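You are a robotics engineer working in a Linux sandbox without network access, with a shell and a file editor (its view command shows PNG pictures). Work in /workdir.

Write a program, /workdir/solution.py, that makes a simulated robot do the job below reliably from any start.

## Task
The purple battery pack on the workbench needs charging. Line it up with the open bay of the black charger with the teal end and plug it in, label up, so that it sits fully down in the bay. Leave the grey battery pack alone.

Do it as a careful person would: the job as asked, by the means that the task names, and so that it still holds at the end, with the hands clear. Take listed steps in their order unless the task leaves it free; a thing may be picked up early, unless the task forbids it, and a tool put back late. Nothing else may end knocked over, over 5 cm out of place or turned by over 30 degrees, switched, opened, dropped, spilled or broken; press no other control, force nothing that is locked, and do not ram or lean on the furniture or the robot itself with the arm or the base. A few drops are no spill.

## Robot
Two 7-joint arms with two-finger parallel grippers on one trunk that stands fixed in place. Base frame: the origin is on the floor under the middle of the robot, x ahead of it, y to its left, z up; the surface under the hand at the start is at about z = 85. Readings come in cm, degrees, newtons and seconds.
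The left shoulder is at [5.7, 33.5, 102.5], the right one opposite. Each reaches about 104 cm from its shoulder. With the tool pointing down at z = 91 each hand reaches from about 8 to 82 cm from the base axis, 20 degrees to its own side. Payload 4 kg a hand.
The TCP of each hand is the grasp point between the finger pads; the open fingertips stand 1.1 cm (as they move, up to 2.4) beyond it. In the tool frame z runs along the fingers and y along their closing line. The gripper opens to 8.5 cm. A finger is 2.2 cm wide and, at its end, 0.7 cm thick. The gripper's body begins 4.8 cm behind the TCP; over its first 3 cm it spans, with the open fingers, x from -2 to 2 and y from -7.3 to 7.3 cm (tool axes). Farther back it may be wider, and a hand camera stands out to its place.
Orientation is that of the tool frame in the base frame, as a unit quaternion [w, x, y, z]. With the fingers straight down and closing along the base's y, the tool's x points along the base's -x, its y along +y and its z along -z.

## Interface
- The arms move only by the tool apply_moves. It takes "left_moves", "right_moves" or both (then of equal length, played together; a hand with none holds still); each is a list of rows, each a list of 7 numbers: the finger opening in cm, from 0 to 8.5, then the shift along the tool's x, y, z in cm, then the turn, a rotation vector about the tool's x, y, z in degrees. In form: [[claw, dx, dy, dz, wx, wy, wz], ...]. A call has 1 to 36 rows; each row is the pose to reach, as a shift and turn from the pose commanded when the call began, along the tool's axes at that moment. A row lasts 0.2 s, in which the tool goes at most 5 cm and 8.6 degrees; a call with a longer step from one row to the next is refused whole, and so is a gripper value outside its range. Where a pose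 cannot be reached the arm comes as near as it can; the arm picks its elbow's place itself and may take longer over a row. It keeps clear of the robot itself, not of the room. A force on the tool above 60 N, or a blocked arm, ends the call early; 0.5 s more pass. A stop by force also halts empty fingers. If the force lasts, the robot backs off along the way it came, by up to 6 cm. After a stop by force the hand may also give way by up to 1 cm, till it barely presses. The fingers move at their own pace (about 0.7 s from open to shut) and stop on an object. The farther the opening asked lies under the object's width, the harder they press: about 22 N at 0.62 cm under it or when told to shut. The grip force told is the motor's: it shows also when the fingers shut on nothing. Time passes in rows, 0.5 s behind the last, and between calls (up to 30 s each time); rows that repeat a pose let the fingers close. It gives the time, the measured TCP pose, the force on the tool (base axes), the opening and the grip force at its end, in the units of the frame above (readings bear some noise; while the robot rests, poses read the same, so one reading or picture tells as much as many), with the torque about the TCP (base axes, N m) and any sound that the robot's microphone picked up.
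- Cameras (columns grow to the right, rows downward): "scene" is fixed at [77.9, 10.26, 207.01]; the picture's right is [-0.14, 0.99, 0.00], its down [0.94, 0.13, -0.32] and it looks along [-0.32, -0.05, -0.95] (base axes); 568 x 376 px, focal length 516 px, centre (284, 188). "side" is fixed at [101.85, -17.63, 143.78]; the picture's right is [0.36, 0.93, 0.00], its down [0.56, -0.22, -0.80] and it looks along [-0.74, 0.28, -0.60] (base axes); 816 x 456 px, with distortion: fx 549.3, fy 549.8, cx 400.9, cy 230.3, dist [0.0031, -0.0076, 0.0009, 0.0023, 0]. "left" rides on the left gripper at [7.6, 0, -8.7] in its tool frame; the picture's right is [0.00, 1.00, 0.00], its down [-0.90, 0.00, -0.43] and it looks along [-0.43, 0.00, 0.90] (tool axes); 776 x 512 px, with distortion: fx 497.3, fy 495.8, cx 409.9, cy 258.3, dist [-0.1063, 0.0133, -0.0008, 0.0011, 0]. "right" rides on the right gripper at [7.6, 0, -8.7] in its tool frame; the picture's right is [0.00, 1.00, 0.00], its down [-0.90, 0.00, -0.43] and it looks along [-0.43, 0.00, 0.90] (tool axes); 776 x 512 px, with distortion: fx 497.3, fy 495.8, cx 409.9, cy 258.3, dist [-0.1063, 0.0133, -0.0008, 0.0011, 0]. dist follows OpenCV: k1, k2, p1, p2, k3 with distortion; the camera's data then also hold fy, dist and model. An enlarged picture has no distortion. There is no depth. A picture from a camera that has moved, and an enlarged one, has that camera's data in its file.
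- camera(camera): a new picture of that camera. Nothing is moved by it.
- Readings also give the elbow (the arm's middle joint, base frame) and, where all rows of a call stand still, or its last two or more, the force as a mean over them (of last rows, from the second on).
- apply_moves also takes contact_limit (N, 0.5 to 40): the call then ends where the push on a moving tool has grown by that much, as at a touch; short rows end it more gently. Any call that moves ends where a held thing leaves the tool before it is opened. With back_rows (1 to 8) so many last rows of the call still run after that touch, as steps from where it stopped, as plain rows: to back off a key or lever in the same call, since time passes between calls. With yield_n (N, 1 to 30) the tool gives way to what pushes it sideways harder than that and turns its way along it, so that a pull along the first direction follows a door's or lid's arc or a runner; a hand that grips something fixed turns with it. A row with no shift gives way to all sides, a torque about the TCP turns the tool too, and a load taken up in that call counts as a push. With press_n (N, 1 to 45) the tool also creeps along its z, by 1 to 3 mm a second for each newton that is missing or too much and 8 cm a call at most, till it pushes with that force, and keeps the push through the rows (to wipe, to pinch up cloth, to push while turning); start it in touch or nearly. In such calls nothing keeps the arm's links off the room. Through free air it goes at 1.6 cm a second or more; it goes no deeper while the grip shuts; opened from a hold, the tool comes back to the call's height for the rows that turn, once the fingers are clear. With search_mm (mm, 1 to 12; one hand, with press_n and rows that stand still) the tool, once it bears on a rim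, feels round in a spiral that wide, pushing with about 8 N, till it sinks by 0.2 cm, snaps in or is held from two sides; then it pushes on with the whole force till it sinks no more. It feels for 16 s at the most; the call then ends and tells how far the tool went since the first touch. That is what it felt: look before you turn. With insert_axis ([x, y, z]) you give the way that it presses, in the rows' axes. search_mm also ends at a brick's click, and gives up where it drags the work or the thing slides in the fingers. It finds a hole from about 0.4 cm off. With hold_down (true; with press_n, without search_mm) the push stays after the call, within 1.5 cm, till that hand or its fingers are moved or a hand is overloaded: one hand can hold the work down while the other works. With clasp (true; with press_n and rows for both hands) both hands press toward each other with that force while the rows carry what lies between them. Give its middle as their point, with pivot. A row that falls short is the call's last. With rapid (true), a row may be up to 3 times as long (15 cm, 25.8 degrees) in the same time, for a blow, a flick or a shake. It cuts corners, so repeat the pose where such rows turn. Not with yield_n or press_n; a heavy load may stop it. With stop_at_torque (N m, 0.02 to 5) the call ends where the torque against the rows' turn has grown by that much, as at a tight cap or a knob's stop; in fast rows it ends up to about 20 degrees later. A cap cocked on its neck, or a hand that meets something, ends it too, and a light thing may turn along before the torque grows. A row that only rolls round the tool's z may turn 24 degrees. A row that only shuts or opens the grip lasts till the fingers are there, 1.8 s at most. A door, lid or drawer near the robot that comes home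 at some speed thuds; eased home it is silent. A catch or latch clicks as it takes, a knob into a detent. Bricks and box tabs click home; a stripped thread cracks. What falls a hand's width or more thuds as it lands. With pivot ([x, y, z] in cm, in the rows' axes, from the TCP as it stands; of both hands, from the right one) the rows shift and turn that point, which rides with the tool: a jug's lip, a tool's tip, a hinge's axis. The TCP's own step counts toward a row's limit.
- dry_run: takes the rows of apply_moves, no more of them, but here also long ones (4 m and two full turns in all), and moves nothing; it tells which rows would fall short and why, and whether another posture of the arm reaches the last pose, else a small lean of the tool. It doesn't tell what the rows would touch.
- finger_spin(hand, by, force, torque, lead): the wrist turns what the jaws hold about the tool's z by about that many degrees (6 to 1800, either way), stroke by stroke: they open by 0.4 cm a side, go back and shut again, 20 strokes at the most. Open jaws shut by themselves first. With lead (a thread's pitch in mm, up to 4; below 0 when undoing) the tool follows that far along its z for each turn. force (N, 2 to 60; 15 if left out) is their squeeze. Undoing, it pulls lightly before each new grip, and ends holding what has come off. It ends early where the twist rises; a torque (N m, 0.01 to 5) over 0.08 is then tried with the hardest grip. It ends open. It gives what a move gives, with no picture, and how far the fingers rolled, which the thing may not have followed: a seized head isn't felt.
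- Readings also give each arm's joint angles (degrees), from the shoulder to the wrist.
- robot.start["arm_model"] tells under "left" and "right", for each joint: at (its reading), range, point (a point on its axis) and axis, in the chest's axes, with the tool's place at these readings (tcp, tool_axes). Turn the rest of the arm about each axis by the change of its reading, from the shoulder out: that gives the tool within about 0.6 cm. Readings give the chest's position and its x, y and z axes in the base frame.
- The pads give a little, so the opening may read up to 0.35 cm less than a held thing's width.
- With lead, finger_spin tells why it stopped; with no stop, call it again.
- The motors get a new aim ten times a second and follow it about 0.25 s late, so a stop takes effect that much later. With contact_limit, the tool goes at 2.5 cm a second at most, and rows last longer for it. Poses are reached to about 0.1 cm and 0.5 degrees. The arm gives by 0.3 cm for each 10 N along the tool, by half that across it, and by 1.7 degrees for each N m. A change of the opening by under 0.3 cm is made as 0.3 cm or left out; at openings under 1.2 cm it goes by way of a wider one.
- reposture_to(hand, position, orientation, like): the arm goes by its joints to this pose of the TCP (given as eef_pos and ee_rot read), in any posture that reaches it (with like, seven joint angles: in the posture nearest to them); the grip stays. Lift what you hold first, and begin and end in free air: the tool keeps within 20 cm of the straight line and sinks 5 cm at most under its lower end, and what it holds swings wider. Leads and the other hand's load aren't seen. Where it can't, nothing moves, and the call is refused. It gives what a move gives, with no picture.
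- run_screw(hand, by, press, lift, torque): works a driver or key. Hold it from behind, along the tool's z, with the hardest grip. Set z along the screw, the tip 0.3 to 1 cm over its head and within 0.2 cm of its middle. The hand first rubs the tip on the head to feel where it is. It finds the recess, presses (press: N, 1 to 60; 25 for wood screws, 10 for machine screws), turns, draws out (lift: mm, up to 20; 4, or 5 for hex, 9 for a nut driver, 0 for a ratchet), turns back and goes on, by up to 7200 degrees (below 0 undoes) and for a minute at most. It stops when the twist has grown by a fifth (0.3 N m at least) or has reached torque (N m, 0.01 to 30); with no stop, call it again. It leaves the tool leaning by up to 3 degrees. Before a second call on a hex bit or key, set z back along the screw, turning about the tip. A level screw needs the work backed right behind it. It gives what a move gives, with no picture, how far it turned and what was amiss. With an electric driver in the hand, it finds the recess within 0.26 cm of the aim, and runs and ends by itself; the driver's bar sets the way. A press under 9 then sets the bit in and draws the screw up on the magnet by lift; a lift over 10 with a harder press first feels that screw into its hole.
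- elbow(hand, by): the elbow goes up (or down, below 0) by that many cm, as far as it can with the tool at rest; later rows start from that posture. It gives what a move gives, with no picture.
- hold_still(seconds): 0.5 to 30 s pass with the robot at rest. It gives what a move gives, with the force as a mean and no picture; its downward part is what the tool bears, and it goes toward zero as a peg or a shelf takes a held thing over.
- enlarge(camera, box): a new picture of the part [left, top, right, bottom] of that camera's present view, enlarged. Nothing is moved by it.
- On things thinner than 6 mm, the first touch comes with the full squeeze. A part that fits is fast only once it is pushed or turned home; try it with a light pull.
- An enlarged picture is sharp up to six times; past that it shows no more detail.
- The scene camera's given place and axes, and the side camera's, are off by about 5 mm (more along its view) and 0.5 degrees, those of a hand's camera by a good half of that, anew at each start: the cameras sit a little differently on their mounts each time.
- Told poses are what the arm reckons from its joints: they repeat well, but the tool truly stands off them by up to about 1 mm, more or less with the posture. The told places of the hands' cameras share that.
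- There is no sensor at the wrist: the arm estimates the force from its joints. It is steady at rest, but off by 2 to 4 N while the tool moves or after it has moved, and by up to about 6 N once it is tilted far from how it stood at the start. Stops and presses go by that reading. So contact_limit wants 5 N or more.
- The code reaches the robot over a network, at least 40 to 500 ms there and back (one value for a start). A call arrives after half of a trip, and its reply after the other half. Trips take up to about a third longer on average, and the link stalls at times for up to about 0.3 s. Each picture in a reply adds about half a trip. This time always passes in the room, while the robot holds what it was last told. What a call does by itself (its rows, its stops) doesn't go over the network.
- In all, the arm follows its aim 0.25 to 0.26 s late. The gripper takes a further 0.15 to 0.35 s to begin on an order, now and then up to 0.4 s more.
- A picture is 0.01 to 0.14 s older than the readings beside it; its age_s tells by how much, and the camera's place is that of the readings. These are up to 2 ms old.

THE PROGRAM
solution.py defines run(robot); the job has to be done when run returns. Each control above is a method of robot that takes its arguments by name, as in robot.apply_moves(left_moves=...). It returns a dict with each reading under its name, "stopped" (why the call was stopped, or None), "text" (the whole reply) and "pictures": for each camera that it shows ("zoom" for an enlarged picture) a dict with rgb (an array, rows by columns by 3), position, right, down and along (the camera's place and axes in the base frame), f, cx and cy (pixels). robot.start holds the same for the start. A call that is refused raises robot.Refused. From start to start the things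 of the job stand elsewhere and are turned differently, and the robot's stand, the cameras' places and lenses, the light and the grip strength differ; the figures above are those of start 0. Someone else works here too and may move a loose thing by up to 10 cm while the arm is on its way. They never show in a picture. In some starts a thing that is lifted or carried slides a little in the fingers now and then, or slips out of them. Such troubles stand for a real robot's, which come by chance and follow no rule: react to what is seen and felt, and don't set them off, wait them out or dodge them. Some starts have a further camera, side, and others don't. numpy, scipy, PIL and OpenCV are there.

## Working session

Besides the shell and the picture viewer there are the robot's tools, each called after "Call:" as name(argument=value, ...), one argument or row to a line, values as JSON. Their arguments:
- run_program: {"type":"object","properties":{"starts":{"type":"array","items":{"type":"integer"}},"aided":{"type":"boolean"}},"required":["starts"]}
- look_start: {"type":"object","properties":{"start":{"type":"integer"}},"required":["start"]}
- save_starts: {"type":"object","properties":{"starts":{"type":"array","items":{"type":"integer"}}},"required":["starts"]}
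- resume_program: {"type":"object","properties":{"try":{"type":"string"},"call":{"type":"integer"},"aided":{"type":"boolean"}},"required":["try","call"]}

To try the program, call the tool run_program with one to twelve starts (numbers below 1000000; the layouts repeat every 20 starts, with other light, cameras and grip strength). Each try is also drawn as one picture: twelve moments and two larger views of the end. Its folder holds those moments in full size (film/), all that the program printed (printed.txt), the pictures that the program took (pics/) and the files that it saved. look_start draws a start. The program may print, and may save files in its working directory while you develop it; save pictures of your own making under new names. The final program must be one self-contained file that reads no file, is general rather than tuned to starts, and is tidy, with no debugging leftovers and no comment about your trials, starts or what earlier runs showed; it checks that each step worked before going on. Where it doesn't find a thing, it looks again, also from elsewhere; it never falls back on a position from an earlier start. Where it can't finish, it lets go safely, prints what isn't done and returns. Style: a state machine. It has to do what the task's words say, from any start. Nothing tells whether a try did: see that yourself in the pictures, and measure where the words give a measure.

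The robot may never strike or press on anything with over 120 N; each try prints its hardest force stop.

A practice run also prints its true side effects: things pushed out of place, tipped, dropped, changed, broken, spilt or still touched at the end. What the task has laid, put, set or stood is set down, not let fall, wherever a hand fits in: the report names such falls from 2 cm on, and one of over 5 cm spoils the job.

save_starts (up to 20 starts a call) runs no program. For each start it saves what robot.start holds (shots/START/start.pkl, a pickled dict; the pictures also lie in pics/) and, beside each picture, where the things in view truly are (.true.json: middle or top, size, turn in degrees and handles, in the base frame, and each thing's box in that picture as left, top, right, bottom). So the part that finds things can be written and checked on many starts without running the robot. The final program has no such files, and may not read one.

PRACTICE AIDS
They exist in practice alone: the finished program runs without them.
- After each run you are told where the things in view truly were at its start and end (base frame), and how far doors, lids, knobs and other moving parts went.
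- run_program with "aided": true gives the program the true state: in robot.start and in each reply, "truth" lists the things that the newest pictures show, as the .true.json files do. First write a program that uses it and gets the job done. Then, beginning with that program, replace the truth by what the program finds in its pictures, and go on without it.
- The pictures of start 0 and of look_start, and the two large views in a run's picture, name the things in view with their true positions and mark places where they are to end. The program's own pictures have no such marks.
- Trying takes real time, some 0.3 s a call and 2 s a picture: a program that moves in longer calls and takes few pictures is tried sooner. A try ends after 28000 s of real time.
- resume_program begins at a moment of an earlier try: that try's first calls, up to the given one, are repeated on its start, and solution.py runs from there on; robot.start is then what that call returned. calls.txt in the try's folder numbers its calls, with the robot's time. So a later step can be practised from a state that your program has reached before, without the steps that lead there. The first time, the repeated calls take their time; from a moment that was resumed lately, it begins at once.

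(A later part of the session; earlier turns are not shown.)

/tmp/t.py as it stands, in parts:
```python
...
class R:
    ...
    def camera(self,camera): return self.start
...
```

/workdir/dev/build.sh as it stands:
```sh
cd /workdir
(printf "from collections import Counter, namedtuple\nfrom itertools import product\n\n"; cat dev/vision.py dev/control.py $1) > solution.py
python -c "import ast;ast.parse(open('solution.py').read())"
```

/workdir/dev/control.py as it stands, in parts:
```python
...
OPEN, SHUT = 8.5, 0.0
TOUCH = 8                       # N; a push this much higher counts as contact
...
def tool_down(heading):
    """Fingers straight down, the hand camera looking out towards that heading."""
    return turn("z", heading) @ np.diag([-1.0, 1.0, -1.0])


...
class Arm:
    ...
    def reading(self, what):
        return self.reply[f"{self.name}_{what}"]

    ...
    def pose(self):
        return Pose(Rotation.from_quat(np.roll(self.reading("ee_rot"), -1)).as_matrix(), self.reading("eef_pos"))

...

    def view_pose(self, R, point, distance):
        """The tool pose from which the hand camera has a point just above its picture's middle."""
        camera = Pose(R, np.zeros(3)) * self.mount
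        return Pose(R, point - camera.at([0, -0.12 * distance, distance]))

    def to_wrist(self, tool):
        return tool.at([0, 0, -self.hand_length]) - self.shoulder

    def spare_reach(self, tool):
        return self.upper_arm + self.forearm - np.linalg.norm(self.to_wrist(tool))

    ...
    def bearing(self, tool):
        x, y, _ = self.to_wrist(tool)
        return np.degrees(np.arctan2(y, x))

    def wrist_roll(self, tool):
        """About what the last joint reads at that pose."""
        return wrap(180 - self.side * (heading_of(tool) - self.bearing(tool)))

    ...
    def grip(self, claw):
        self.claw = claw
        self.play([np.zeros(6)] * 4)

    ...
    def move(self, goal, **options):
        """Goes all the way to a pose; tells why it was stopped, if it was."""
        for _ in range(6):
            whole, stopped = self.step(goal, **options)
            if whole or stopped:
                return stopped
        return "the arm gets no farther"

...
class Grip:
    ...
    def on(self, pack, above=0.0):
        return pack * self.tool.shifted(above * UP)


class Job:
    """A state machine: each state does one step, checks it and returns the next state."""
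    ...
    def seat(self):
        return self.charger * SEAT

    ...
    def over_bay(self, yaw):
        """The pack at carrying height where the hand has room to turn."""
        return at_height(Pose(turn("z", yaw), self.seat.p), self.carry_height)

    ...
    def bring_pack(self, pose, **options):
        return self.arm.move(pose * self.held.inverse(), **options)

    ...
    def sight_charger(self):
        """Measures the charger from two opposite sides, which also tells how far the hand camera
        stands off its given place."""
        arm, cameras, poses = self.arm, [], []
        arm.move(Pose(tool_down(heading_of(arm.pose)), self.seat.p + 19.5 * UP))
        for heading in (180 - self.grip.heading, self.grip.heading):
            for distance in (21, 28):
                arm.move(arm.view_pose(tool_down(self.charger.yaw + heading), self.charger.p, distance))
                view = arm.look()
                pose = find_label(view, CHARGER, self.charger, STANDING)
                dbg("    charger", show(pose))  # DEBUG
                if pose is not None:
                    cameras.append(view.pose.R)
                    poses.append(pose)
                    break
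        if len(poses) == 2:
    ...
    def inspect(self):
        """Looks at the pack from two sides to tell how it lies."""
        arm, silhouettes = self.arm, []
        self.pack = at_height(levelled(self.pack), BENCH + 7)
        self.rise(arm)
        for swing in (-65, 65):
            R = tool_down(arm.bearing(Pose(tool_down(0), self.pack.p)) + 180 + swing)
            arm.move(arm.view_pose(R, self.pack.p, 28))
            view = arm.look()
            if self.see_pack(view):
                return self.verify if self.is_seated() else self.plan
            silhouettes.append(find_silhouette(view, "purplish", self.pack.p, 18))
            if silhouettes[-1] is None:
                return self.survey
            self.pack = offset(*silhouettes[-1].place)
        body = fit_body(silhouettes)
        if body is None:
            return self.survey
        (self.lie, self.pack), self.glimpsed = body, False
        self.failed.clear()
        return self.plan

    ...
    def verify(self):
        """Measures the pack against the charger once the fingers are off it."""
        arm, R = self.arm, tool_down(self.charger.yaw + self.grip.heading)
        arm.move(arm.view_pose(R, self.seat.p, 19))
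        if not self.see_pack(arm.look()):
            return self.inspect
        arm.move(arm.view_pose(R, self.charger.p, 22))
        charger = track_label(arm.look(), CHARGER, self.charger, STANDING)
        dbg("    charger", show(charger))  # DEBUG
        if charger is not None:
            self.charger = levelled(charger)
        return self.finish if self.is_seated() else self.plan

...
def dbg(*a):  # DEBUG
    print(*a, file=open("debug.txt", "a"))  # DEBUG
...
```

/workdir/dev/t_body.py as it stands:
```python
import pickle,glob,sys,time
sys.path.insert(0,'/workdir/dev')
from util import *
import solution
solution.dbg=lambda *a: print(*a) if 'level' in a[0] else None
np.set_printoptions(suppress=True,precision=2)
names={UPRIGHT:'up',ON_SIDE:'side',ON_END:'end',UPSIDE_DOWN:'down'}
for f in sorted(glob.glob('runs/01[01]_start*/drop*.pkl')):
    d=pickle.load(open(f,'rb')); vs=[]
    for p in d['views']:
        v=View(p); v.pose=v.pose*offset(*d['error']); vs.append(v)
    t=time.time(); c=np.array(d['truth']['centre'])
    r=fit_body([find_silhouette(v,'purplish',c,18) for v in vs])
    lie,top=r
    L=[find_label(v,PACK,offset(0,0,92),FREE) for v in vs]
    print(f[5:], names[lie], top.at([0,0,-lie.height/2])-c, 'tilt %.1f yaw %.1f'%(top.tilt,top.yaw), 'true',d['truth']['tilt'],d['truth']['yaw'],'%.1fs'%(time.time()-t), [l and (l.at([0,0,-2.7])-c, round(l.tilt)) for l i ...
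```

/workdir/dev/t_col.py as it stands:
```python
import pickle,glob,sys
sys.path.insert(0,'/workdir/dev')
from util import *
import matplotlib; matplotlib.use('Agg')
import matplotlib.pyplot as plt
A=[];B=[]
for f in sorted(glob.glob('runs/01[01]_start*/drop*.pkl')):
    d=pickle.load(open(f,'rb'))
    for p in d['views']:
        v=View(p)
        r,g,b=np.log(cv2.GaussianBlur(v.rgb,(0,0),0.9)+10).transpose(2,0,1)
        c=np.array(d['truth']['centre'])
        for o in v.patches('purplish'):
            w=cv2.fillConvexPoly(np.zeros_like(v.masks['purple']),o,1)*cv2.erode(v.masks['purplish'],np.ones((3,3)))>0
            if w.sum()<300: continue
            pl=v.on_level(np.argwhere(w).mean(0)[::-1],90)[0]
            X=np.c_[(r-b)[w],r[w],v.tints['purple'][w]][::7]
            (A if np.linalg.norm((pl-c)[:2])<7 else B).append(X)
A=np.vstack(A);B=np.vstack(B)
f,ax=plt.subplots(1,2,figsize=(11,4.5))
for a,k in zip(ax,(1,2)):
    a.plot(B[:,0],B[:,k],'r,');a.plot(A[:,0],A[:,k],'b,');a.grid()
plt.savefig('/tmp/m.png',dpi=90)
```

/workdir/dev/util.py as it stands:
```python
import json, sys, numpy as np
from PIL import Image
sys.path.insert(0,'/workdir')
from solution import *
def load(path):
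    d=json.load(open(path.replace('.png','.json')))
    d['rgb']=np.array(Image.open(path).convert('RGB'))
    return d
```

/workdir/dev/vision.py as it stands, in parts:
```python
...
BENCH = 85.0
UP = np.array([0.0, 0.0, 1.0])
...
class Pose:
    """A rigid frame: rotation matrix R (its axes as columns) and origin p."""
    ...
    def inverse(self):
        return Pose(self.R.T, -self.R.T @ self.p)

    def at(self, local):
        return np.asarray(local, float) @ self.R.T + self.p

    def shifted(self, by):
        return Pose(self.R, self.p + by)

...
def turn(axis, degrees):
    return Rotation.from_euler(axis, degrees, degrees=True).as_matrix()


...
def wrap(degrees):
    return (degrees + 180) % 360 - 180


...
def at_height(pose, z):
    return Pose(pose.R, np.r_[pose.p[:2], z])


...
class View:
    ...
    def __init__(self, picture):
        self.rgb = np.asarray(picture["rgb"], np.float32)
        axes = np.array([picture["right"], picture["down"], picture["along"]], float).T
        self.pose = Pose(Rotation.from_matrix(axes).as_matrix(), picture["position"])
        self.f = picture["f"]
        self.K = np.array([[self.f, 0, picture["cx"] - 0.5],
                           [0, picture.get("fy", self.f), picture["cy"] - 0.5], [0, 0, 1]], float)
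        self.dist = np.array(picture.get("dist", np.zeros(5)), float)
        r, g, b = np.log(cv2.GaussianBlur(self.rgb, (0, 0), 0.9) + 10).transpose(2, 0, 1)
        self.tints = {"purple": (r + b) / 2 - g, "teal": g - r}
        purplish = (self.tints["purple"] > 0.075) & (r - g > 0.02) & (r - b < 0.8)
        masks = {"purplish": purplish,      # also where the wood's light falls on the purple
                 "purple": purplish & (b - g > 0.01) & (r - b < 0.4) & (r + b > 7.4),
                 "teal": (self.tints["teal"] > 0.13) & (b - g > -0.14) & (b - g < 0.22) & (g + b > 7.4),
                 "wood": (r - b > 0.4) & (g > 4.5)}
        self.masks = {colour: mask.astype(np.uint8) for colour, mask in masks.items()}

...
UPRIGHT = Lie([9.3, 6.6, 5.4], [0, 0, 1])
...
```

View /tmp/m.png

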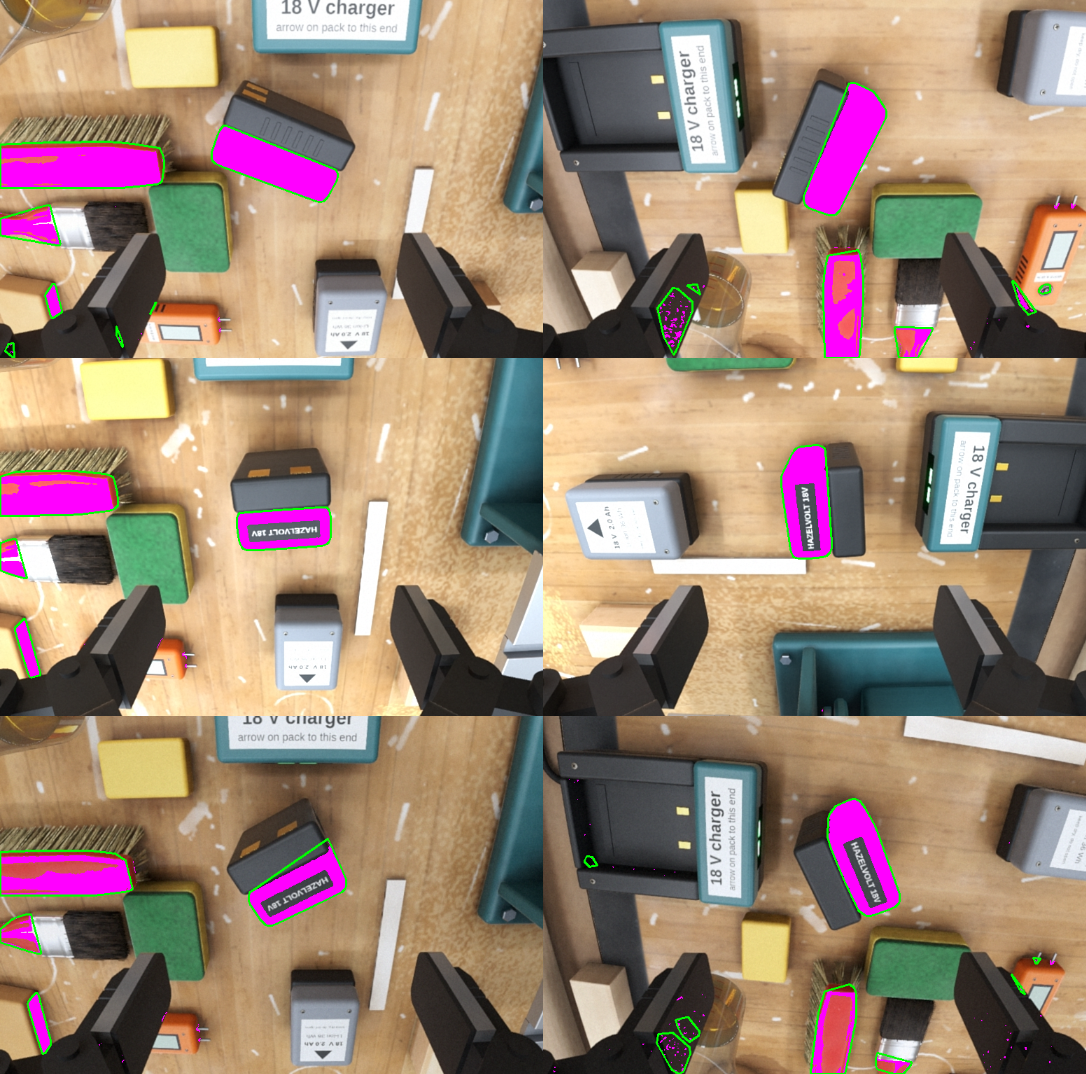

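```bash
cd /workdir && sed -i -e '/matplotlib/d' -e '/^f,ax/,$d' dev/t_col.py && cat >> dev/t_col.py <<'E'
xb=np.arange(-.3,.85,.1); rb=np.array([3,4,4.4,4.7,4.9,5.1,5.3,5.7])
for n,X in (('pack',A),('other',B)):
    print(n,'cols r-b from',xb[:-1].round(1)); H=np.histogram2d(X[:,1],X[:,0],[rb,xb])[0].astype(int)
    for r,h in zip(rb,H): print(r,' '.join('%6d'%x for x in h))
E
python dev/t_col.py
```

```text
pack cols r-b from [-0.3 -0.2 -0.1  0.   0.1  0.2  0.3  0.4  0.5  0.6  0.7]
3.0      0      0    116    139     49      7      0      6      3      0      0
4.0      0      0    291    704    361    156     47     27     25      0      0
4.4      0      0    247   1460   1028   1032    707    142    207      0      0
4.7      0      0   1179   3718   1956    638    141      8      4      0      0
4.9      0      0   7039  10697   3593    288     20      0      0      0      0
5.1      0      0   4083   4111    274     15      1      0      0      0      0
5.3      0      0      9      4      0      0      0      0      0      0      0
other cols r-b from [-0.3 -0.2 -0.1  0.   0.1  0.2  0.3  0.4  0.5  0.6  0.7]
3.0      0      0      0      0      0      0      0      0      0      0      0
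4.0      0      0      0      0      0      0      0      2     81     96      7
4.4      0      0      0      0      0      0      1      5    115    527    175
4.7      0      0      0      0      0      0      6      8     14    144     19
4.9      0      0      0      0      0      0      9     12     16     12      3
5.1      0      0      0      0      0      7     13     24     50    100     56
5.3      0      0      0      1     26    159    350   1091   3082   3916   3480
```

```bash
cd /workdir && python - <<'E'
v=open('dev/vision.py').read()
a=v.index('        purplish = (self.tints'); b=v.index('                 "teal": (self')
v=v[:a]+'''        reddish = (self.tints["purple"] > 0.075) & (r - g > 0.02)
        purple = reddish & (b - g > 0.01) & (r - b < 0.4) & (r + b > 7.4)
        masks = {"purple": purple,
                 "purplish": purple | reddish & (r - b < 0.62) & (r > 4) & (r < 4.95),  # steep faces, lit by the wood
'''+v[b:]
open('dev/vision.py','w').write(v)
E
sh dev/build.sh; python dev/t_body.py | cut -c1-100 | tail -16
```

```text
010_start3/drop1.pkl side [ 0.18  0.01 -0.27] tilt 0.0 yaw 95.2 true 90 -175.0 2.1s None
011_start0/drop1.pkl side [ 0.08 -0.08 -0.33] tilt 0.0 yaw 99.4 true 90 55.0 2.1s None
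011_start1/drop1.pkl side [-0.03 -0.01 -0.28] tilt 0.0 yaw 84.8 true 90 112.0 2.0s None
011_start10/drop1.pkl up [ 0.   -0.05 -0.07] tilt 0.0 yaw -67.5 true 0 22.0 2.1s (array([ 0.04, -0.0
011_start11/drop1.pkl up [-0.2   0.1  -0.04] tilt 0.0 yaw 42.9 true 5 132.0 2.4s (array([-0.09,  0.1
011_start11/drop2.pkl side [ 0.01  0.06 -0.02] tilt 0.0 yaw 91.3 true 90 -180.0 2.1s None
011_start12/drop1.pkl up [-0.09  0.09  0.01] tilt 0.0 yaw 88.5 true 0 -2.0 2.1s (array([-0.05,  0.12
011_start12/drop2.pkl up [-0.04  0.11 -0.01] tilt 0.0 yaw 90.1 true 0 0.0 2.1s (array([-0.  ,  0.14,
011_start12/drop3.pkl up [-0.04  0.2  -0.12] tilt 0.0 yaw 109.6 true 0 19.0 2.0s (array([ 0.  ,  0.2
011_start2/drop1.pkl end [-0.05 -0.08 -0.26] tilt 0.0 yaw 112.2 true 90 113.0 1.9s None
011_start4/drop1.pkl up [-0.2  -0.17  0.1 ] tilt 0.0 yaw 179.7 true 18 91.0 2.0s (array([ 0.12, -0.1
011_start5/drop1.pkl side [ 0.13 -0.11 -0.12] tilt 0.0 yaw 67.0 true 90 -59.0 1.9s None
011_start6/drop1.pkl up [-0.01 -0.17  0.04] tilt 0.0 yaw -15.4 true 0 -106.0 2.1s (array([ 0.02, -0.
011_start7/drop1.pkl end [-0.06  0.25 -0.2 ] tilt 0.0 yaw 95.0 true 90 -86.0 2.0s None
011_start8/drop1.pkl end [ 0.04  0.04 -0.18] tilt 0.0 yaw 103.7 true 90 104.0 2.0s None
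011_start9/drop1.pkl end [ 0.19  0.11 -0.12] tilt 0.0 yaw 118.9 true 90 -61.0 2.0s None
```

Call:
resume_program(
  try="runs/009_start205",
  call=28,
)

```text
start 205: the program crashed; ended at 50 s after 0 calls; force stops 0; side effects: none; picture: runs/012_start205/film.png
truly, at the start (base frame, cm): purple battery pack middle [66.5, -0.5, 87.7], turned -30.0 degrees; charger bay top [48.1, -3.0, 88.0], turned 90.0 degrees; battery charger plug middle [35.2, 6.0, 97.0], turned 90.0 degrees; disc sander plug middle [35.2, 32.0, 97.0], turned 90.0 degrees; disc sander middle [63.5, 26.7, 97.6], turned 90.0 degrees; sanding disc middle [65.9, 26.0, 99.5], turned to -0.0 degrees (shut 0.0, open 360.0); disc sander cord middle [40.0, 29.8, 87.2]; battery charger cord middle [38.2, 3.3, 87.4]; battery charger middle [50.0, -3.0, 87.7], turned 90.0 degrees; oil jug middle [51.0, -23.0, 90.5], turned -180.0 degrees; new deal batten middle [40.0, -32.0, 86.7], turned 90.0 degrees; beeswax block middle [58.0, -15.0, 86.1], turned 90.0 degrees; hand brush middle [65.5, -29.9, 88.9], turned 90.0 degrees; oil pot middle [54.0, -38.0, 87.5], turned 90.0 degrees; stirring stick middle [76.0, 6.5, 85.2], turned 90.0 degrees
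truly, at the end (base frame, cm): purple battery pack middle [64.7, -3.3, 88.3], turned 168.0 degrees; charger bay top [48.1, -3.0, 88.0], turned 90.0 degrees; disc sander plug middle [35.2, 32.0, 97.0], turned 90.0 degrees; disc sander cord middle [40.0, 29.8, 87.2]; new deal batten middle [40.0, -32.0, 86.7], turned 90.0 degrees; oil jug middle [51.0, -23.0, 90.5], turned -180.0 degrees; disc sander middle [63.5, 26.7, 97.6], turned 90.0 degrees; battery charger plug middle [35.2, 6.0, 97.0], turned 90.0 degrees; sanding disc middle [65.9, 26.0, 99.5], turned to -0.0 degrees (shut 0.0, open 360.0); oil pot middle [54.0, -38.0, 87.5], turned 90.0 degrees; hand brush middle [65.5, -29.9, 88.9], turned 90.0 degrees
truly, parts that move: sanding disc turns from 0 (shut) to 360 (open) degrees: -0 at the start, -0 to -0 on the way, -0 at the end; moisture meter key slides from 0 (shut) to 2 (open) mm: -0 at the start, -0 to -0 on the way, -0 at the end
Traceback (most recent call last):
  File "solution.py", line 1037, in run
    Job(robot).run()
    ~~~^^^^^^^
  File "solution.py", line 555, in __init__
    self.arms = [Arm(robot, "right"), Arm(robot, "left")]
                 ~~~^^^^^^^^^^^^^^^^
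  File "solution.py", line 397, in __init__
    self.mount = self.pose.inverse() * View(robot.start["pictures"][name]).pose
                                            ~~~~~~~~~~~~~~~~~~~~~~~^^^^^^
KeyError: 'right'
```

```bash
cd /workdir && cat > dev/h_resume.py <<'E'


def run(robot):
    for name in ("left", "right", "scene"):
        robot.start["pictures"][name] = robot.camera(camera=name)["pictures"][name]
    Job(robot).run()
E
sh dev/build.sh dev/h_resume.py
```

```text
(no output)
```

Call:
resume_program(
  try="runs/009_start205",
  call=28,
)

```text
start 205: the program ran to its end; ended at 208 s after 105 calls; force stops 0; side effects: none; picture: runs/013_start205/film.png
truly, at the start (base frame, cm): purple battery pack middle [66.5, -0.5, 87.7], turned -30.0 degrees; charger bay top [48.1, -3.0, 88.0], turned 90.0 degrees; battery charger plug middle [35.2, 6.0, 97.0], turned 90.0 degrees; disc sander plug middle [35.2, 32.0, 97.0], turned 90.0 degrees; disc sander middle [63.5, 26.7, 97.6], turned 90.0 degrees; sanding disc middle [65.9, 26.0, 99.5], turned to -0.0 degrees (shut 0.0, open 360.0); disc sander cord middle [40.0, 29.8, 87.2]; battery charger cord middle [38.2, 3.3, 87.4]; battery charger middle [50.0, -3.0, 87.7], turned 90.0 degrees; oil jug middle [51.0, -23.0, 90.5], turned -180.0 degrees; new deal batten middle [40.0, -32.0, 86.7], turned 90.0 degrees; beeswax block middle [58.0, -15.0, 86.1], turned 90.0 degrees; hand brush middle [65.5, -29.9, 88.9], turned 90.0 degrees; oil pot middle [54.0, -38.0, 87.5], turned 90.0 degrees; stirring stick middle [76.0, 6.5, 85.2], turned 90.0 degrees
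truly, at the end (base frame, cm): purple battery pack middle [48.0, -3.0, 90.8], turned 90.0 degrees; charger bay top [48.1, -3.0, 88.0], turned 90.0 degrees; disc sander plug middle [35.2, 32.0, 97.0], turned 90.0 degrees; disc sander cord middle [40.0, 29.8, 87.2]; new deal batten middle [40.0, -32.0, 86.7], turned 90.0 degrees; oil jug middle [51.0, -23.0, 90.5], turned -180.0 degrees; disc sander middle [63.5, 26.7, 97.6], turned 90.0 degrees; battery charger plug middle [35.2, 6.0, 97.0], turned 90.0 degrees; sanding disc middle [65.9, 26.0, 99.5], turned to -0.0 degrees (shut 0.0, open 360.0); oil pot middle [54.0, -38.0, 87.5], turned 90.0 degrees; hand brush middle [65.5, -29.9, 88.9], turned 90.0 degrees
truly, parts that move: sanding disc turns from 0 (shut) to 360 (open) degrees: -0 at the start, -0 to -0 on the way, -0 at the end; moisture meter key slides from 0 (shut) to 2 (open) mm: -0 at the start, -0 to -0 on the way, -0 at the end
The pack slipped out of the fingers.
The pack slipped out of the fingers.
The purple pack sits fully down in the charger, label up, its arrow to the teal end.
```

```bash
cd /workdir && grep "State" runs/013_start205/debug.txt | cut -c8- | tr '\n' ' '; echo; grep -h "body\|misfit\|grip \(r\|l\)\|level" runs/013_start205/debug.txt; grep -A16 "State: tip_over" runs/013_start205/debug.txt | cut -c1-230 | head -24
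```

```text
survey plan sight_charger plan inspect plan approach grasp lift carry tip_over inspect plan approach grasp lift recover relocate plan approach grasp lift recover relocate plan approach grasp lift carry align insert release verify finish 
    grip right 180 0 -0.9
    grip right 180 0 -2.9
    body [9.3 5.4 6.6] [ 0 -1  0] [64.77 -3.37 91.69] [ 0.   0.  95.5] 0.05
    grip right 180 0 -2.8
    misfit 0.08875
    grip right 0 10 0.4
    grip right 0 20 1.7
    grip right 0 20 2.1
State: tip_over
    104.1 right  [70.3, -3.1, 98.22] -90.2 5.4 [2.1, 0.2, -5.8] [49.7, 37.2, 19.8, 93.3, 72.8, 19.5, -12.7] E [23.0, -13.82, 135.91] None []
    held [69.35 -3.02 98.78] [-53.9  -0.2  89.8] in grip [ 0.08  0.11 -0.1 ] [ 0.1 -0.1 -0.1]
    105.8 right  [70.24, -3.09, 93.47] -89.6 5.4 [1.5, 1.2, -4.9] [55.5, 43.2, 29.2, 95.9, 86.3, 13.2, -32.1] E [22.9, -9.4, 132.91] None []
    held [69.29 -3.01 94.03] [-54.    0.1  90. ] in grip [ 0.08  0.11 -0.1 ] [ 0.1 -0.1 -0.1]
    108.5 right  [70.18, -2.97, 90.42] -89.8 5.4 [2.4, 1.2, -3.3] [54.3, 46.2, 26.7, 97.2, 103.7, 15.6, -51.0] E [24.29, -8.51, 131.4] stopped in row 3 (right hand): the force on the tool changed by as much as was asked; the comma
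    109.5 right  [70.25, -2.99, 90.75] -89.8 5.4 [1.6, 0.7, -6.6] [54.6, 46.0, 27.2, 97.0, 102.0, 15.1, -49.2] E [24.1, -8.49, 131.52] None []
    112.4 right  [70.23, -2.97, 90.7] -89.8 7.47 [0.5, 1.1, -2.7] [54.5, 46.0, 27.1, 97.0, 102.2, 15.1, -49.4] E [24.2, -8.49, 131.5] None []
    115.0 right  [66.97, -2.91, 93.08] -89.8 7.47 [2.6, 0.7, -3.1] [58.0, 41.2, 27.5, 101.5, 97.8, 17.0, -45.1] E [21.31, -9.61, 133.91] None []
    116.5 right  [66.96, -2.9, 101.07] -89.8 7.47 [0.7, 1.0, -3.7] [50.5, 31.8, 15.7, 96.8, 74.4, 25.0, -13.2] E [20.59, -16.1, 138.1] None []
    118.4 right  [66.96, -2.89, 101.06] -89.8 8.53 [0.7, 1.0, -3.5] [50.6, 31.8, 15.7, 96.8, 74.5, 25.0, -13.3] E [20.59, -16.1, 138.1] None []
State: inspect
    121.1 right  [48.09, -3.06, 113.08] -89.6 8.53 [-1.1, -0.2, -0.6] [23.6, 31.5, -25.4, 50.9, 13.0, 100.0, 47.0] E [26.2, -24.78, 138.5] None []
    124.2 right  [59.27, -3.45, 111.51] -154.6 8.53 [-1.3, -0.5, 1.1] [27.6, 50.6, -10.5, 15.1, 9.0, 114.6, -5.1] E [35.01, -18.49, 129.3] None []
    125.3 right  [60.32, -3.62, 111.33] -161.9 8.53 [-1.2, -0.5, -0.5] [27.4, 52.9, -9.7, 10.4, 8.5, 116.3, -11.3] E [36.0, -18.09, 127.99] None ['right hand out of reach, approached as far as the arm can: row 2 (row 2: joint 6 at
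    pack None
    126.7 right  [60.79, -3.56, 111.13] -156.6 8.53 [-1.0, 0.1, 0.0] [27.7, 54.5, -9.5, 7.1, 9.1, 117.7, -5.5] E [36.5, -17.58, 127.01] None ['right hand out of reach, approached as far as the arm can: row 2 (row 2: joint 6 at its
```

View /workdir/runs/013_start205/film.png

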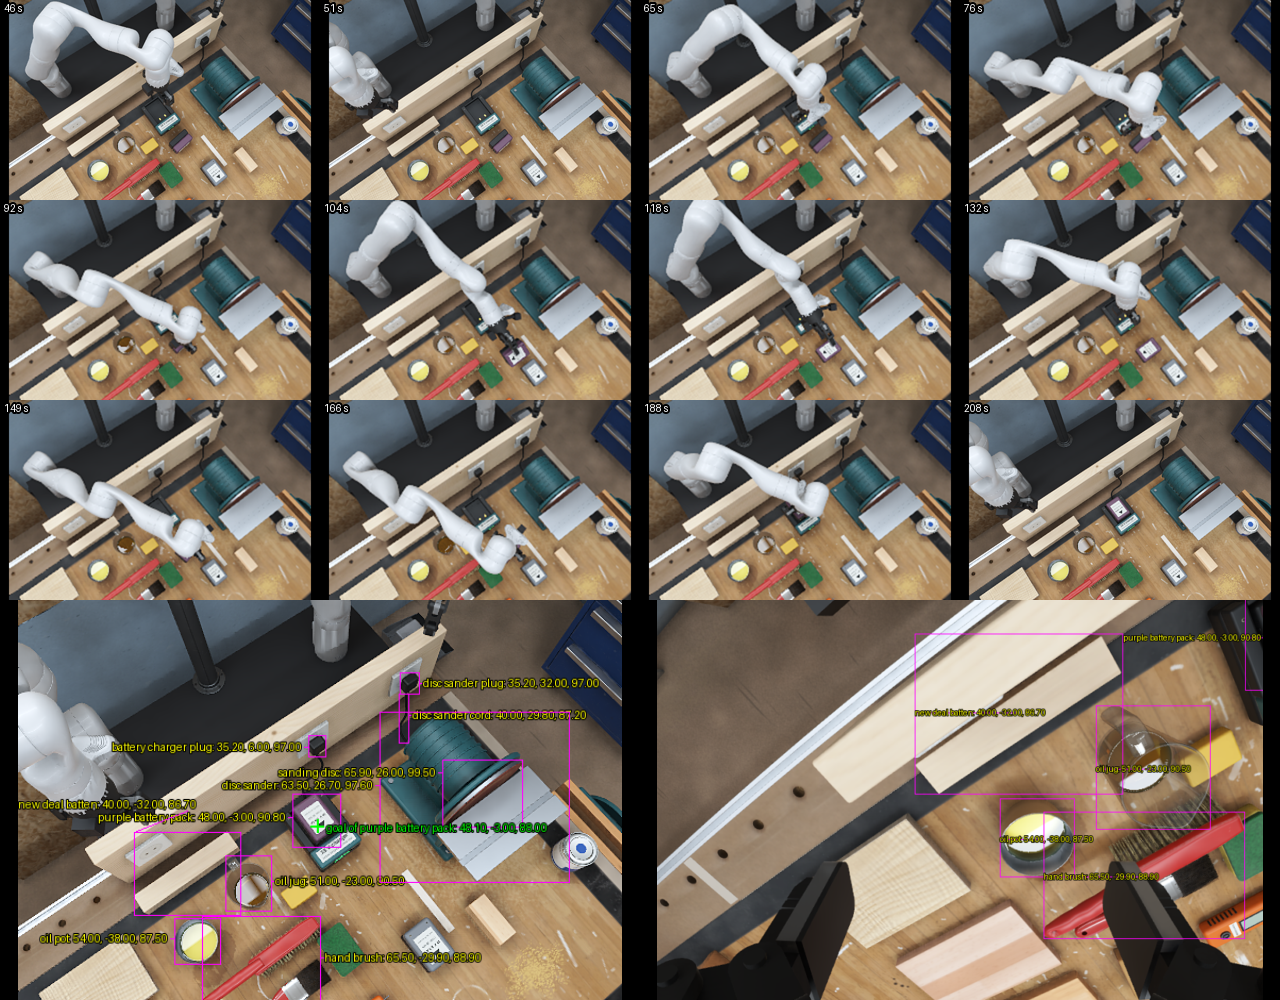

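```bash
cd /workdir && python - <<'E'
c=open('dev/control.py').read()
def rep(s,a,b):
    assert s.count(a)==1,(s.count(a),a)
    return s.replace(a,b)
a=c.index('    def view_pose'); b=c.index('    def to_wrist')
c=c[:a]+'''    def view_pose(self, heading, point, distance):
        """The tool pose from which the hand camera has a point just above its picture's middle.
        The hand leans towards its shoulder if the arm would have to stretch."""
        axis = np.cross(point - self.shoulder, UP)
        for lean in (0, 10, 20, 30):
            R = Rotation.from_rotvec(lean * axis / np.linalg.norm(axis), degrees=True).as_matrix() @ tool_down(heading)
            tool = Pose(R, point - R @ self.mount.at([0, -0.12 * distance, distance]))
            if self.spare_reach(tool) > 3:
                break
        return tool

'''+c[b:]
c=rep(c,'arm.view_pose(tool_down(self.charger.yaw + heading), self.charger.p, distance)','arm.view_pose(self.charger.yaw + heading, self.charger.p, distance)')
c=rep(c,'''            R = tool_down(arm.bearing(Pose(tool_down(0), self.pack.p)) + 180 + swing)
            arm.move(arm.view_pose(R, self.pack.p, 28))''','''            heading = arm.bearing(Pose(tool_down(0), self.pack.p)) + 180 + swing
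            arm.move(arm.view_pose(heading, self.pack.p, 28))''')
c=rep(c,'''        arm, R = self.arm, tool_down(self.charger.yaw + self.grip.heading)
        arm.move(arm.view_pose(R, self.seat.p, 19))''','''        arm, heading = self.arm, self.charger.yaw + self.grip.heading
        arm.move(arm.view_pose(heading, self.seat.p, 19))''')
c=rep(c,'arm.view_pose(R, self.charger.p, 22)','arm.view_pose(heading, self.charger.p, 22)')
open('dev/control.py','w').write(c)
E
cat > dev/h_drop.py <<'E'


import json
SCENARIOS = ["edge", "bay", "any", "edge", "bay"]
class Dropper(Job):
    """Practice only: lets the pack go at awkward places, then the job has to go on."""
    def __init__(self, robot):
        super().__init__(robot)
        self.rng = np.random.default_rng(int(abs(robot.start["right_eef_pos"][0] * 1000 + robot.start["left_eef_pos"][1] * 77)) + SEED)
        self.todo = list(SCENARIOS)

    def tell(self):
        rep = self.robot.camera(camera=self.arm.name)
        things = rep["truth"]["things"] if isinstance(rep["truth"], dict) else rep["truth"]
        for t in things:
            if "purple" in t["name"]:
                dbg("TRUTH", (np.array(t["centre"]) - self.seat.p * [1, 1, 0]).round(1), "yaw", t["yaw"], "tilt", t["tilt"])

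    def plan(self):
        if self.grip is not None and self.sighted_by:
            self.tell()
        return super().plan()

    def carry(self):
        if not self.todo or (self.lie is not UPRIGHT and self.todo[0] != "any"):
            return super().carry()
        kind, arm, rng = self.todo.pop(0), self.arm, self.rng
        self.visits.clear()
        self.bring_pack(self.over_bay(self.pack.yaw))
        yaw, y = self.pack.yaw + rng.uniform(-25, 25), rng.uniform(-1.5, 1.5)
        if kind == "edge":
            x = rng.uniform(1.5, 4.5)
        elif kind == "bay":
            x, yaw, y = rng.uniform(-9, -3), self.charger.yaw + rng.choice([0, 0, 180]) + rng.uniform(-20, 20), rng.uniform(-2.5, 2.5)
        elif kind == "any":
            x = rng.choice([rng.uniform(1.5, 4), rng.uniform(-8, -3)])
        else:
            x, y, yaw = PLACES[kind](rng, self)
        if abs(arm.wrist_roll(Pose(turn("z", yaw), self.seat.p) * self.held.inverse())) > 160:
            yaw += 180
        self.bring_pack(self.over_bay(yaw))
        goal = at_height(Pose(turn("z", yaw), self.charger.at([x, y, 0])), self.carry_height)
        self.bring_pack(goal)
        dbg("DROP", kind, self.lie.size, round(x + 7.2, 1), round(y, 1), round(wrap(yaw - self.charger.yaw)))
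        if kind in PLACES and arm.reading("opening") > 4:
            self.bring_pack(at_height(goal, BENCH + self.lie.height - 1), contact_limit=TOUCH)
            self.pack = arm.pose * self.held
            arm.grip(self.lie.width + 0.6)
            self.held = None
            arm.move(arm.pose.shifted(6 * UP))
            arm.grip(OPEN)
            return self.survey
        arm.grip(OPEN)
        return self.recover

    def tip_over(self):
        dbg("TIP", self.lie.size, self.lie.facing)
        return super().tip_over()


def against(rng, job):
    yaw = rng.choice([90, -90]) + rng.uniform(-12, 12)
    return 2.25 + 3.3 * abs(np.sin(np.radians(yaw))) + max(1.2 * abs(np.cos(np.radians(yaw))) + 1.3, 4.65 * abs(np.cos(np.radians(yaw))) + 0.2), rng.uniform(-3, 3), yaw

PLACES = {"against": against,
          "far": lambda rng, job: (rng.uniform(14, 17), rng.uniform(-2, 2), rng.uniform(-180, 180)),
          "sander": lambda rng, job: (rng.uniform(8, 13), rng.uniform(7, 9), rng.uniform(-180, 180))}
SEED = 1

def run(robot):
    Dropper(robot).run()
E
cat > dev/hs.py <<'E'
import sys,glob,re
short={'survey':'SV','plan':'','sight_charger':'sc','inspect':'INS','approach':'a','grasp':'g','lift':'l','carry':'c','recover':'REC','relocate':'r','align':'al','insert':'in','release':'','verify':'v','finish':'FINISH','tip_over':'TIP','make_room':'ROOM','put_back':'PUTBACK'}
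for d in sorted(glob.glob(f'runs/{sys.argv[1]}_start*')):
    out=[];last=None
    for l in open(d+'/debug.txt'):
        l=l.strip()
        if l.startswith('State:'): out.append(short.get(l[7:],l[7:]))
        elif l.startswith('DROP'): out.append('\n   '+l+':')
        elif l.startswith('TRUTH') and l!=last: out.append('<'+re.sub(r'\s+',' ',l[6:])+'>'); last=l
        elif 'out of reach' in l: out.append('!reach')
        elif re.search(r'force on the tool (was|rose|above)|blocked|above 60',l): out.append('!FORCE')
    print(d[5:],re.sub(' +',' ',' '.join(out)))
E
sh dev/build.sh dev/h_drop.py
```

```text
(no output)
```

Call:
run_program(
  starts=[2,7],
  aided=true,
)

```text
start 2: the program ran to its end; ended at 311 s after 212 calls; force stops 0; side effects: none; picture: runs/014_start2/film.png
truly, at the start (base frame, cm): purple battery pack middle [65.5, -0.5, 87.7], turned 98.0 degrees; charger bay top [48.1, -3.0, 88.0], turned 90.0 degrees; battery charger plug middle [35.2, 6.0, 97.0], turned 90.0 degrees; disc sander plug middle [35.2, 32.0, 97.0], turned 90.0 degrees; oil jug middle [51.0, -23.0, 90.5], turned -180.0 degrees; disc sander middle [63.5, 26.7, 97.6], turned 90.0 degrees; new deal batten middle [40.0, -32.0, 86.7], turned 90.0 degrees; battery charger cord middle [38.2, 3.3, 87.4]; sanding disc middle [65.9, 26.0, 99.5], turned to -0.0 degrees (shut 0.0, open 360.0); disc sander cord middle [40.0, 29.8, 87.2]; battery charger middle [50.0, -3.0, 87.7], turned 90.0 degrees; beeswax block middle [58.0, -15.0, 86.1], turned 90.0 degrees; oil pot middle [54.0, -38.0, 87.5], turned 90.0 degrees; hand brush middle [65.5, -29.9, 88.9], turned 90.0 degrees; scouring sponge middle [73.0, -15.0, 86.6]; stirring stick middle [76.0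, 6.5, 85.2], turned 90.0 degrees
truly, at the end (base frame, cm): purple battery pack middle [48.1, -2.9, 90.8], turned 90.0 degrees; charger bay top [48.1, -3.0, 88.0], turned 90.0 degrees; disc sander plug middle [35.2, 32.0, 97.0], turned 90.0 degrees; disc sander cord middle [40.0, 29.8, 87.2]; new deal batten middle [40.0, -32.0, 86.7], turned 90.0 degrees; oil jug middle [51.0, -23.0, 90.5], turned -180.0 degrees; disc sander middle [63.5, 26.7, 97.6], turned 90.0 degrees; battery charger plug middle [35.2, 6.0, 97.0], turned 90.0 degrees; sanding disc middle [65.9, 26.0, 99.5], turned to -0.0 degrees (shut 0.0, open 360.0); oil pot middle [54.0, -38.0, 87.5], turned 90.0 degrees; hand brush middle [65.5, -29.9, 88.9], turned 90.0 degrees
truly, parts that move: sanding disc turns from 0 (shut) to 360 (open) degrees: -0 at the start, -0 to -0 on the way, -0 at the end; moisture meter key slides from 0 (shut) to 2 (open) mm: -0 at the start, -0 to -0 on the way, -0 at the end
The pack slipped out of the fingers.
The pack slipped out of the fingers.
The pack slipped out of the fingers.
The pack slipped out of the fingers.
The pack slipped out of the fingers.
The purple pack sits fully down in the charger, label up, its arrow to the teal end.

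start 7: the program ran to its end; ended at 418 s after 246 calls; force stops 0; side effects: none; picture: runs/014_start7/film.png
truly, at the start (base frame, cm): purple battery pack middle [62.7, -0.4, 87.7], turned -63.0 degrees; charger bay top [43.0, 2.0, 88.0], turned 90.0 degrees; battery charger plug middle [30.2, 11.0, 97.0], turned 90.0 degrees; sanding disc middle [61.0, 31.0, 99.5], turned to -0.0 degrees (shut 0.0, open 360.0); disc sander middle [58.5, 31.6, 97.6], turned 90.0 degrees; oil jug middle [46.0, -18.0, 90.5], turned -180.0 degrees; battery charger cord middle [33.2, 8.2, 87.4]; battery charger middle [45.0, 2.0, 87.7], turned 90.0 degrees; disc sander plug middle [30.2, 37.0, 97.0], turned 90.0 degrees; new deal batten middle [35.0, -27.0, 86.7], turned 90.0 degrees; disc sander cord middle [35.1, 34.8, 87.2]; beeswax block middle [53.0, -10.0, 86.1], turned 90.0 degrees; hand brush middle [60.5, -25.0, 88.9], turned 90.0 degrees; oil pot middle [49.0, -33.0, 87.5], turned 90.0 degrees; stirring stick middle [71.0, 11.5, 85.2], turned 90.0 degrees; scouring sponge middle [68.0, -10.0, 86.6]
truly, at the end (base frame, cm): purple battery pack middle [43.1, 2.0, 90.8], turned 90.0 degrees; charger bay top [43.0, 2.0, 88.0], turned 90.0 degrees; disc sander plug middle [30.2, 37.0, 97.0], turned 90.0 degrees; disc sander middle [58.5, 31.6, 97.6], turned 90.0 degrees; sanding disc middle [61.0, 31.0, 99.5], turned to -0.0 degrees (shut 0.0, open 360.0); battery charger plug middle [30.2, 11.0, 97.0], turned 90.0 degrees; disc sander cord middle [35.1, 34.8, 87.2]; new deal batten middle [35.0, -27.0, 86.7], turned 90.0 degrees; oil jug middle [46.0, -18.0, 90.5], turned -180.0 degrees; oil pot middle [49.0, -33.0, 87.5], turned 90.0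 degrees; hand brush middle [60.5, -25.0, 88.9], turned 90.0 degrees; rough pine board middle [45.0, -55.0, 85.9], turned 90.0 degrees; battery charger cord middle [33.2, 8.2, 87.4]
truly, parts that move: sanding disc turns from 0 (shut) to 360 (open) degrees: -0 at the start, -0 to -0 on the way, -0 at the end; moisture meter key slides from 0 (shut) to 2 (open) mm: -0 at the start, -0 to -0 on the way, -0 at the end
The pack slipped out of the fingers.
The pack slipped out of the fingers.
The pack slipped out of the fingers.
The pack slipped out of the fingers.
The pack slipped out of the fingers.
The purple pack sits fully down in the charger, label up, its arrow to the teal end.
```

```bash
cd /workdir && python dev/hs.py 014
```

```text
014_start2 SV sc <[17.6 2.5 87.7] yaw 98.0 tilt 0> a g l c 
 DROP edge [9.3 6.6 5.4] 8.7 1.2 17: REC r <[ 8.9 1.2 93.2] yaw 107.0 tilt 0> a g l c 
 DROP bay [9.3 6.6 5.4] 3.7 -1.7 -6: REC r <[ 2.6 -1.5 93. ] yaw 84.0 tilt 4> a g l c 
 DROP any [9.3 6.6 5.4] 11.2 0.1 7: REC r INS <[19.4 2.8 89.6] yaw 98.0 tilt 90> a g l c TIP INS <[20.9 -0.3 87.7] yaw 96.0 tilt 0> a g l c 
 DROP edge [9.3 6.6 5.4] 10.2 1.5 -16: REC r INS <[18.2 0.5 89.6] yaw 88.0 tilt 90> a g l c TIP INS <[21.2 -0.1 87.7] yaw 92.0 tilt 0> a g l c 
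 DROP bay [9.3 6.6 5.4] 1.4 -2.2 -174: REC r <[ 0.7 -2.2 93. ] yaw -87.0 tilt 3> a g l c al in v FINISH
014_start7 SV sc <[19.7 -2.5 87.7] yaw -63.0 tilt 0> a g l c 
 DROP edge [9.3 6.6 5.4] 11.0 -0.3 -164: REC r INS <[17.6 -0.1 89.6] yaw -89.0 tilt 90> a r INS <[15.8 4.7 89.6] yaw -89.0 tilt 90> a g l c TIP INS <[21.3 -0. 87.7] yaw -90.0 tilt 0> a g l c 
 DROP bay [9.3 6.6 5.4] 1.7 -0.1 9: REC r <[ 0.7 -0.1 92. ] yaw 91.0 tilt 18> a g l c 
 DROP any [9.3 6.6 5.4] 1.5 -0.4 25: REC r <[ 0. 0.2 91.7] yaw 89.0 tilt 18> a g l c 
 DROP edge [9.3 6.6 5.4] 10.3 0.8 -17: REC r INS <[17.4 -0.5 89.6] yaw 94.0 tilt 90> a g l c TIP !reach !reach INS !reach <[20.8 -0.3 87.7] yaw 90.0 tilt 0> a !reach !reach g l c 
 DROP bay [9.3 6.6 5.4] 2.5 1.5 17: REC r <[ 0.4 1. 92.7] yaw 125.0 tilt 22> a g l c al in v FINISH !reach !reach !reach
```

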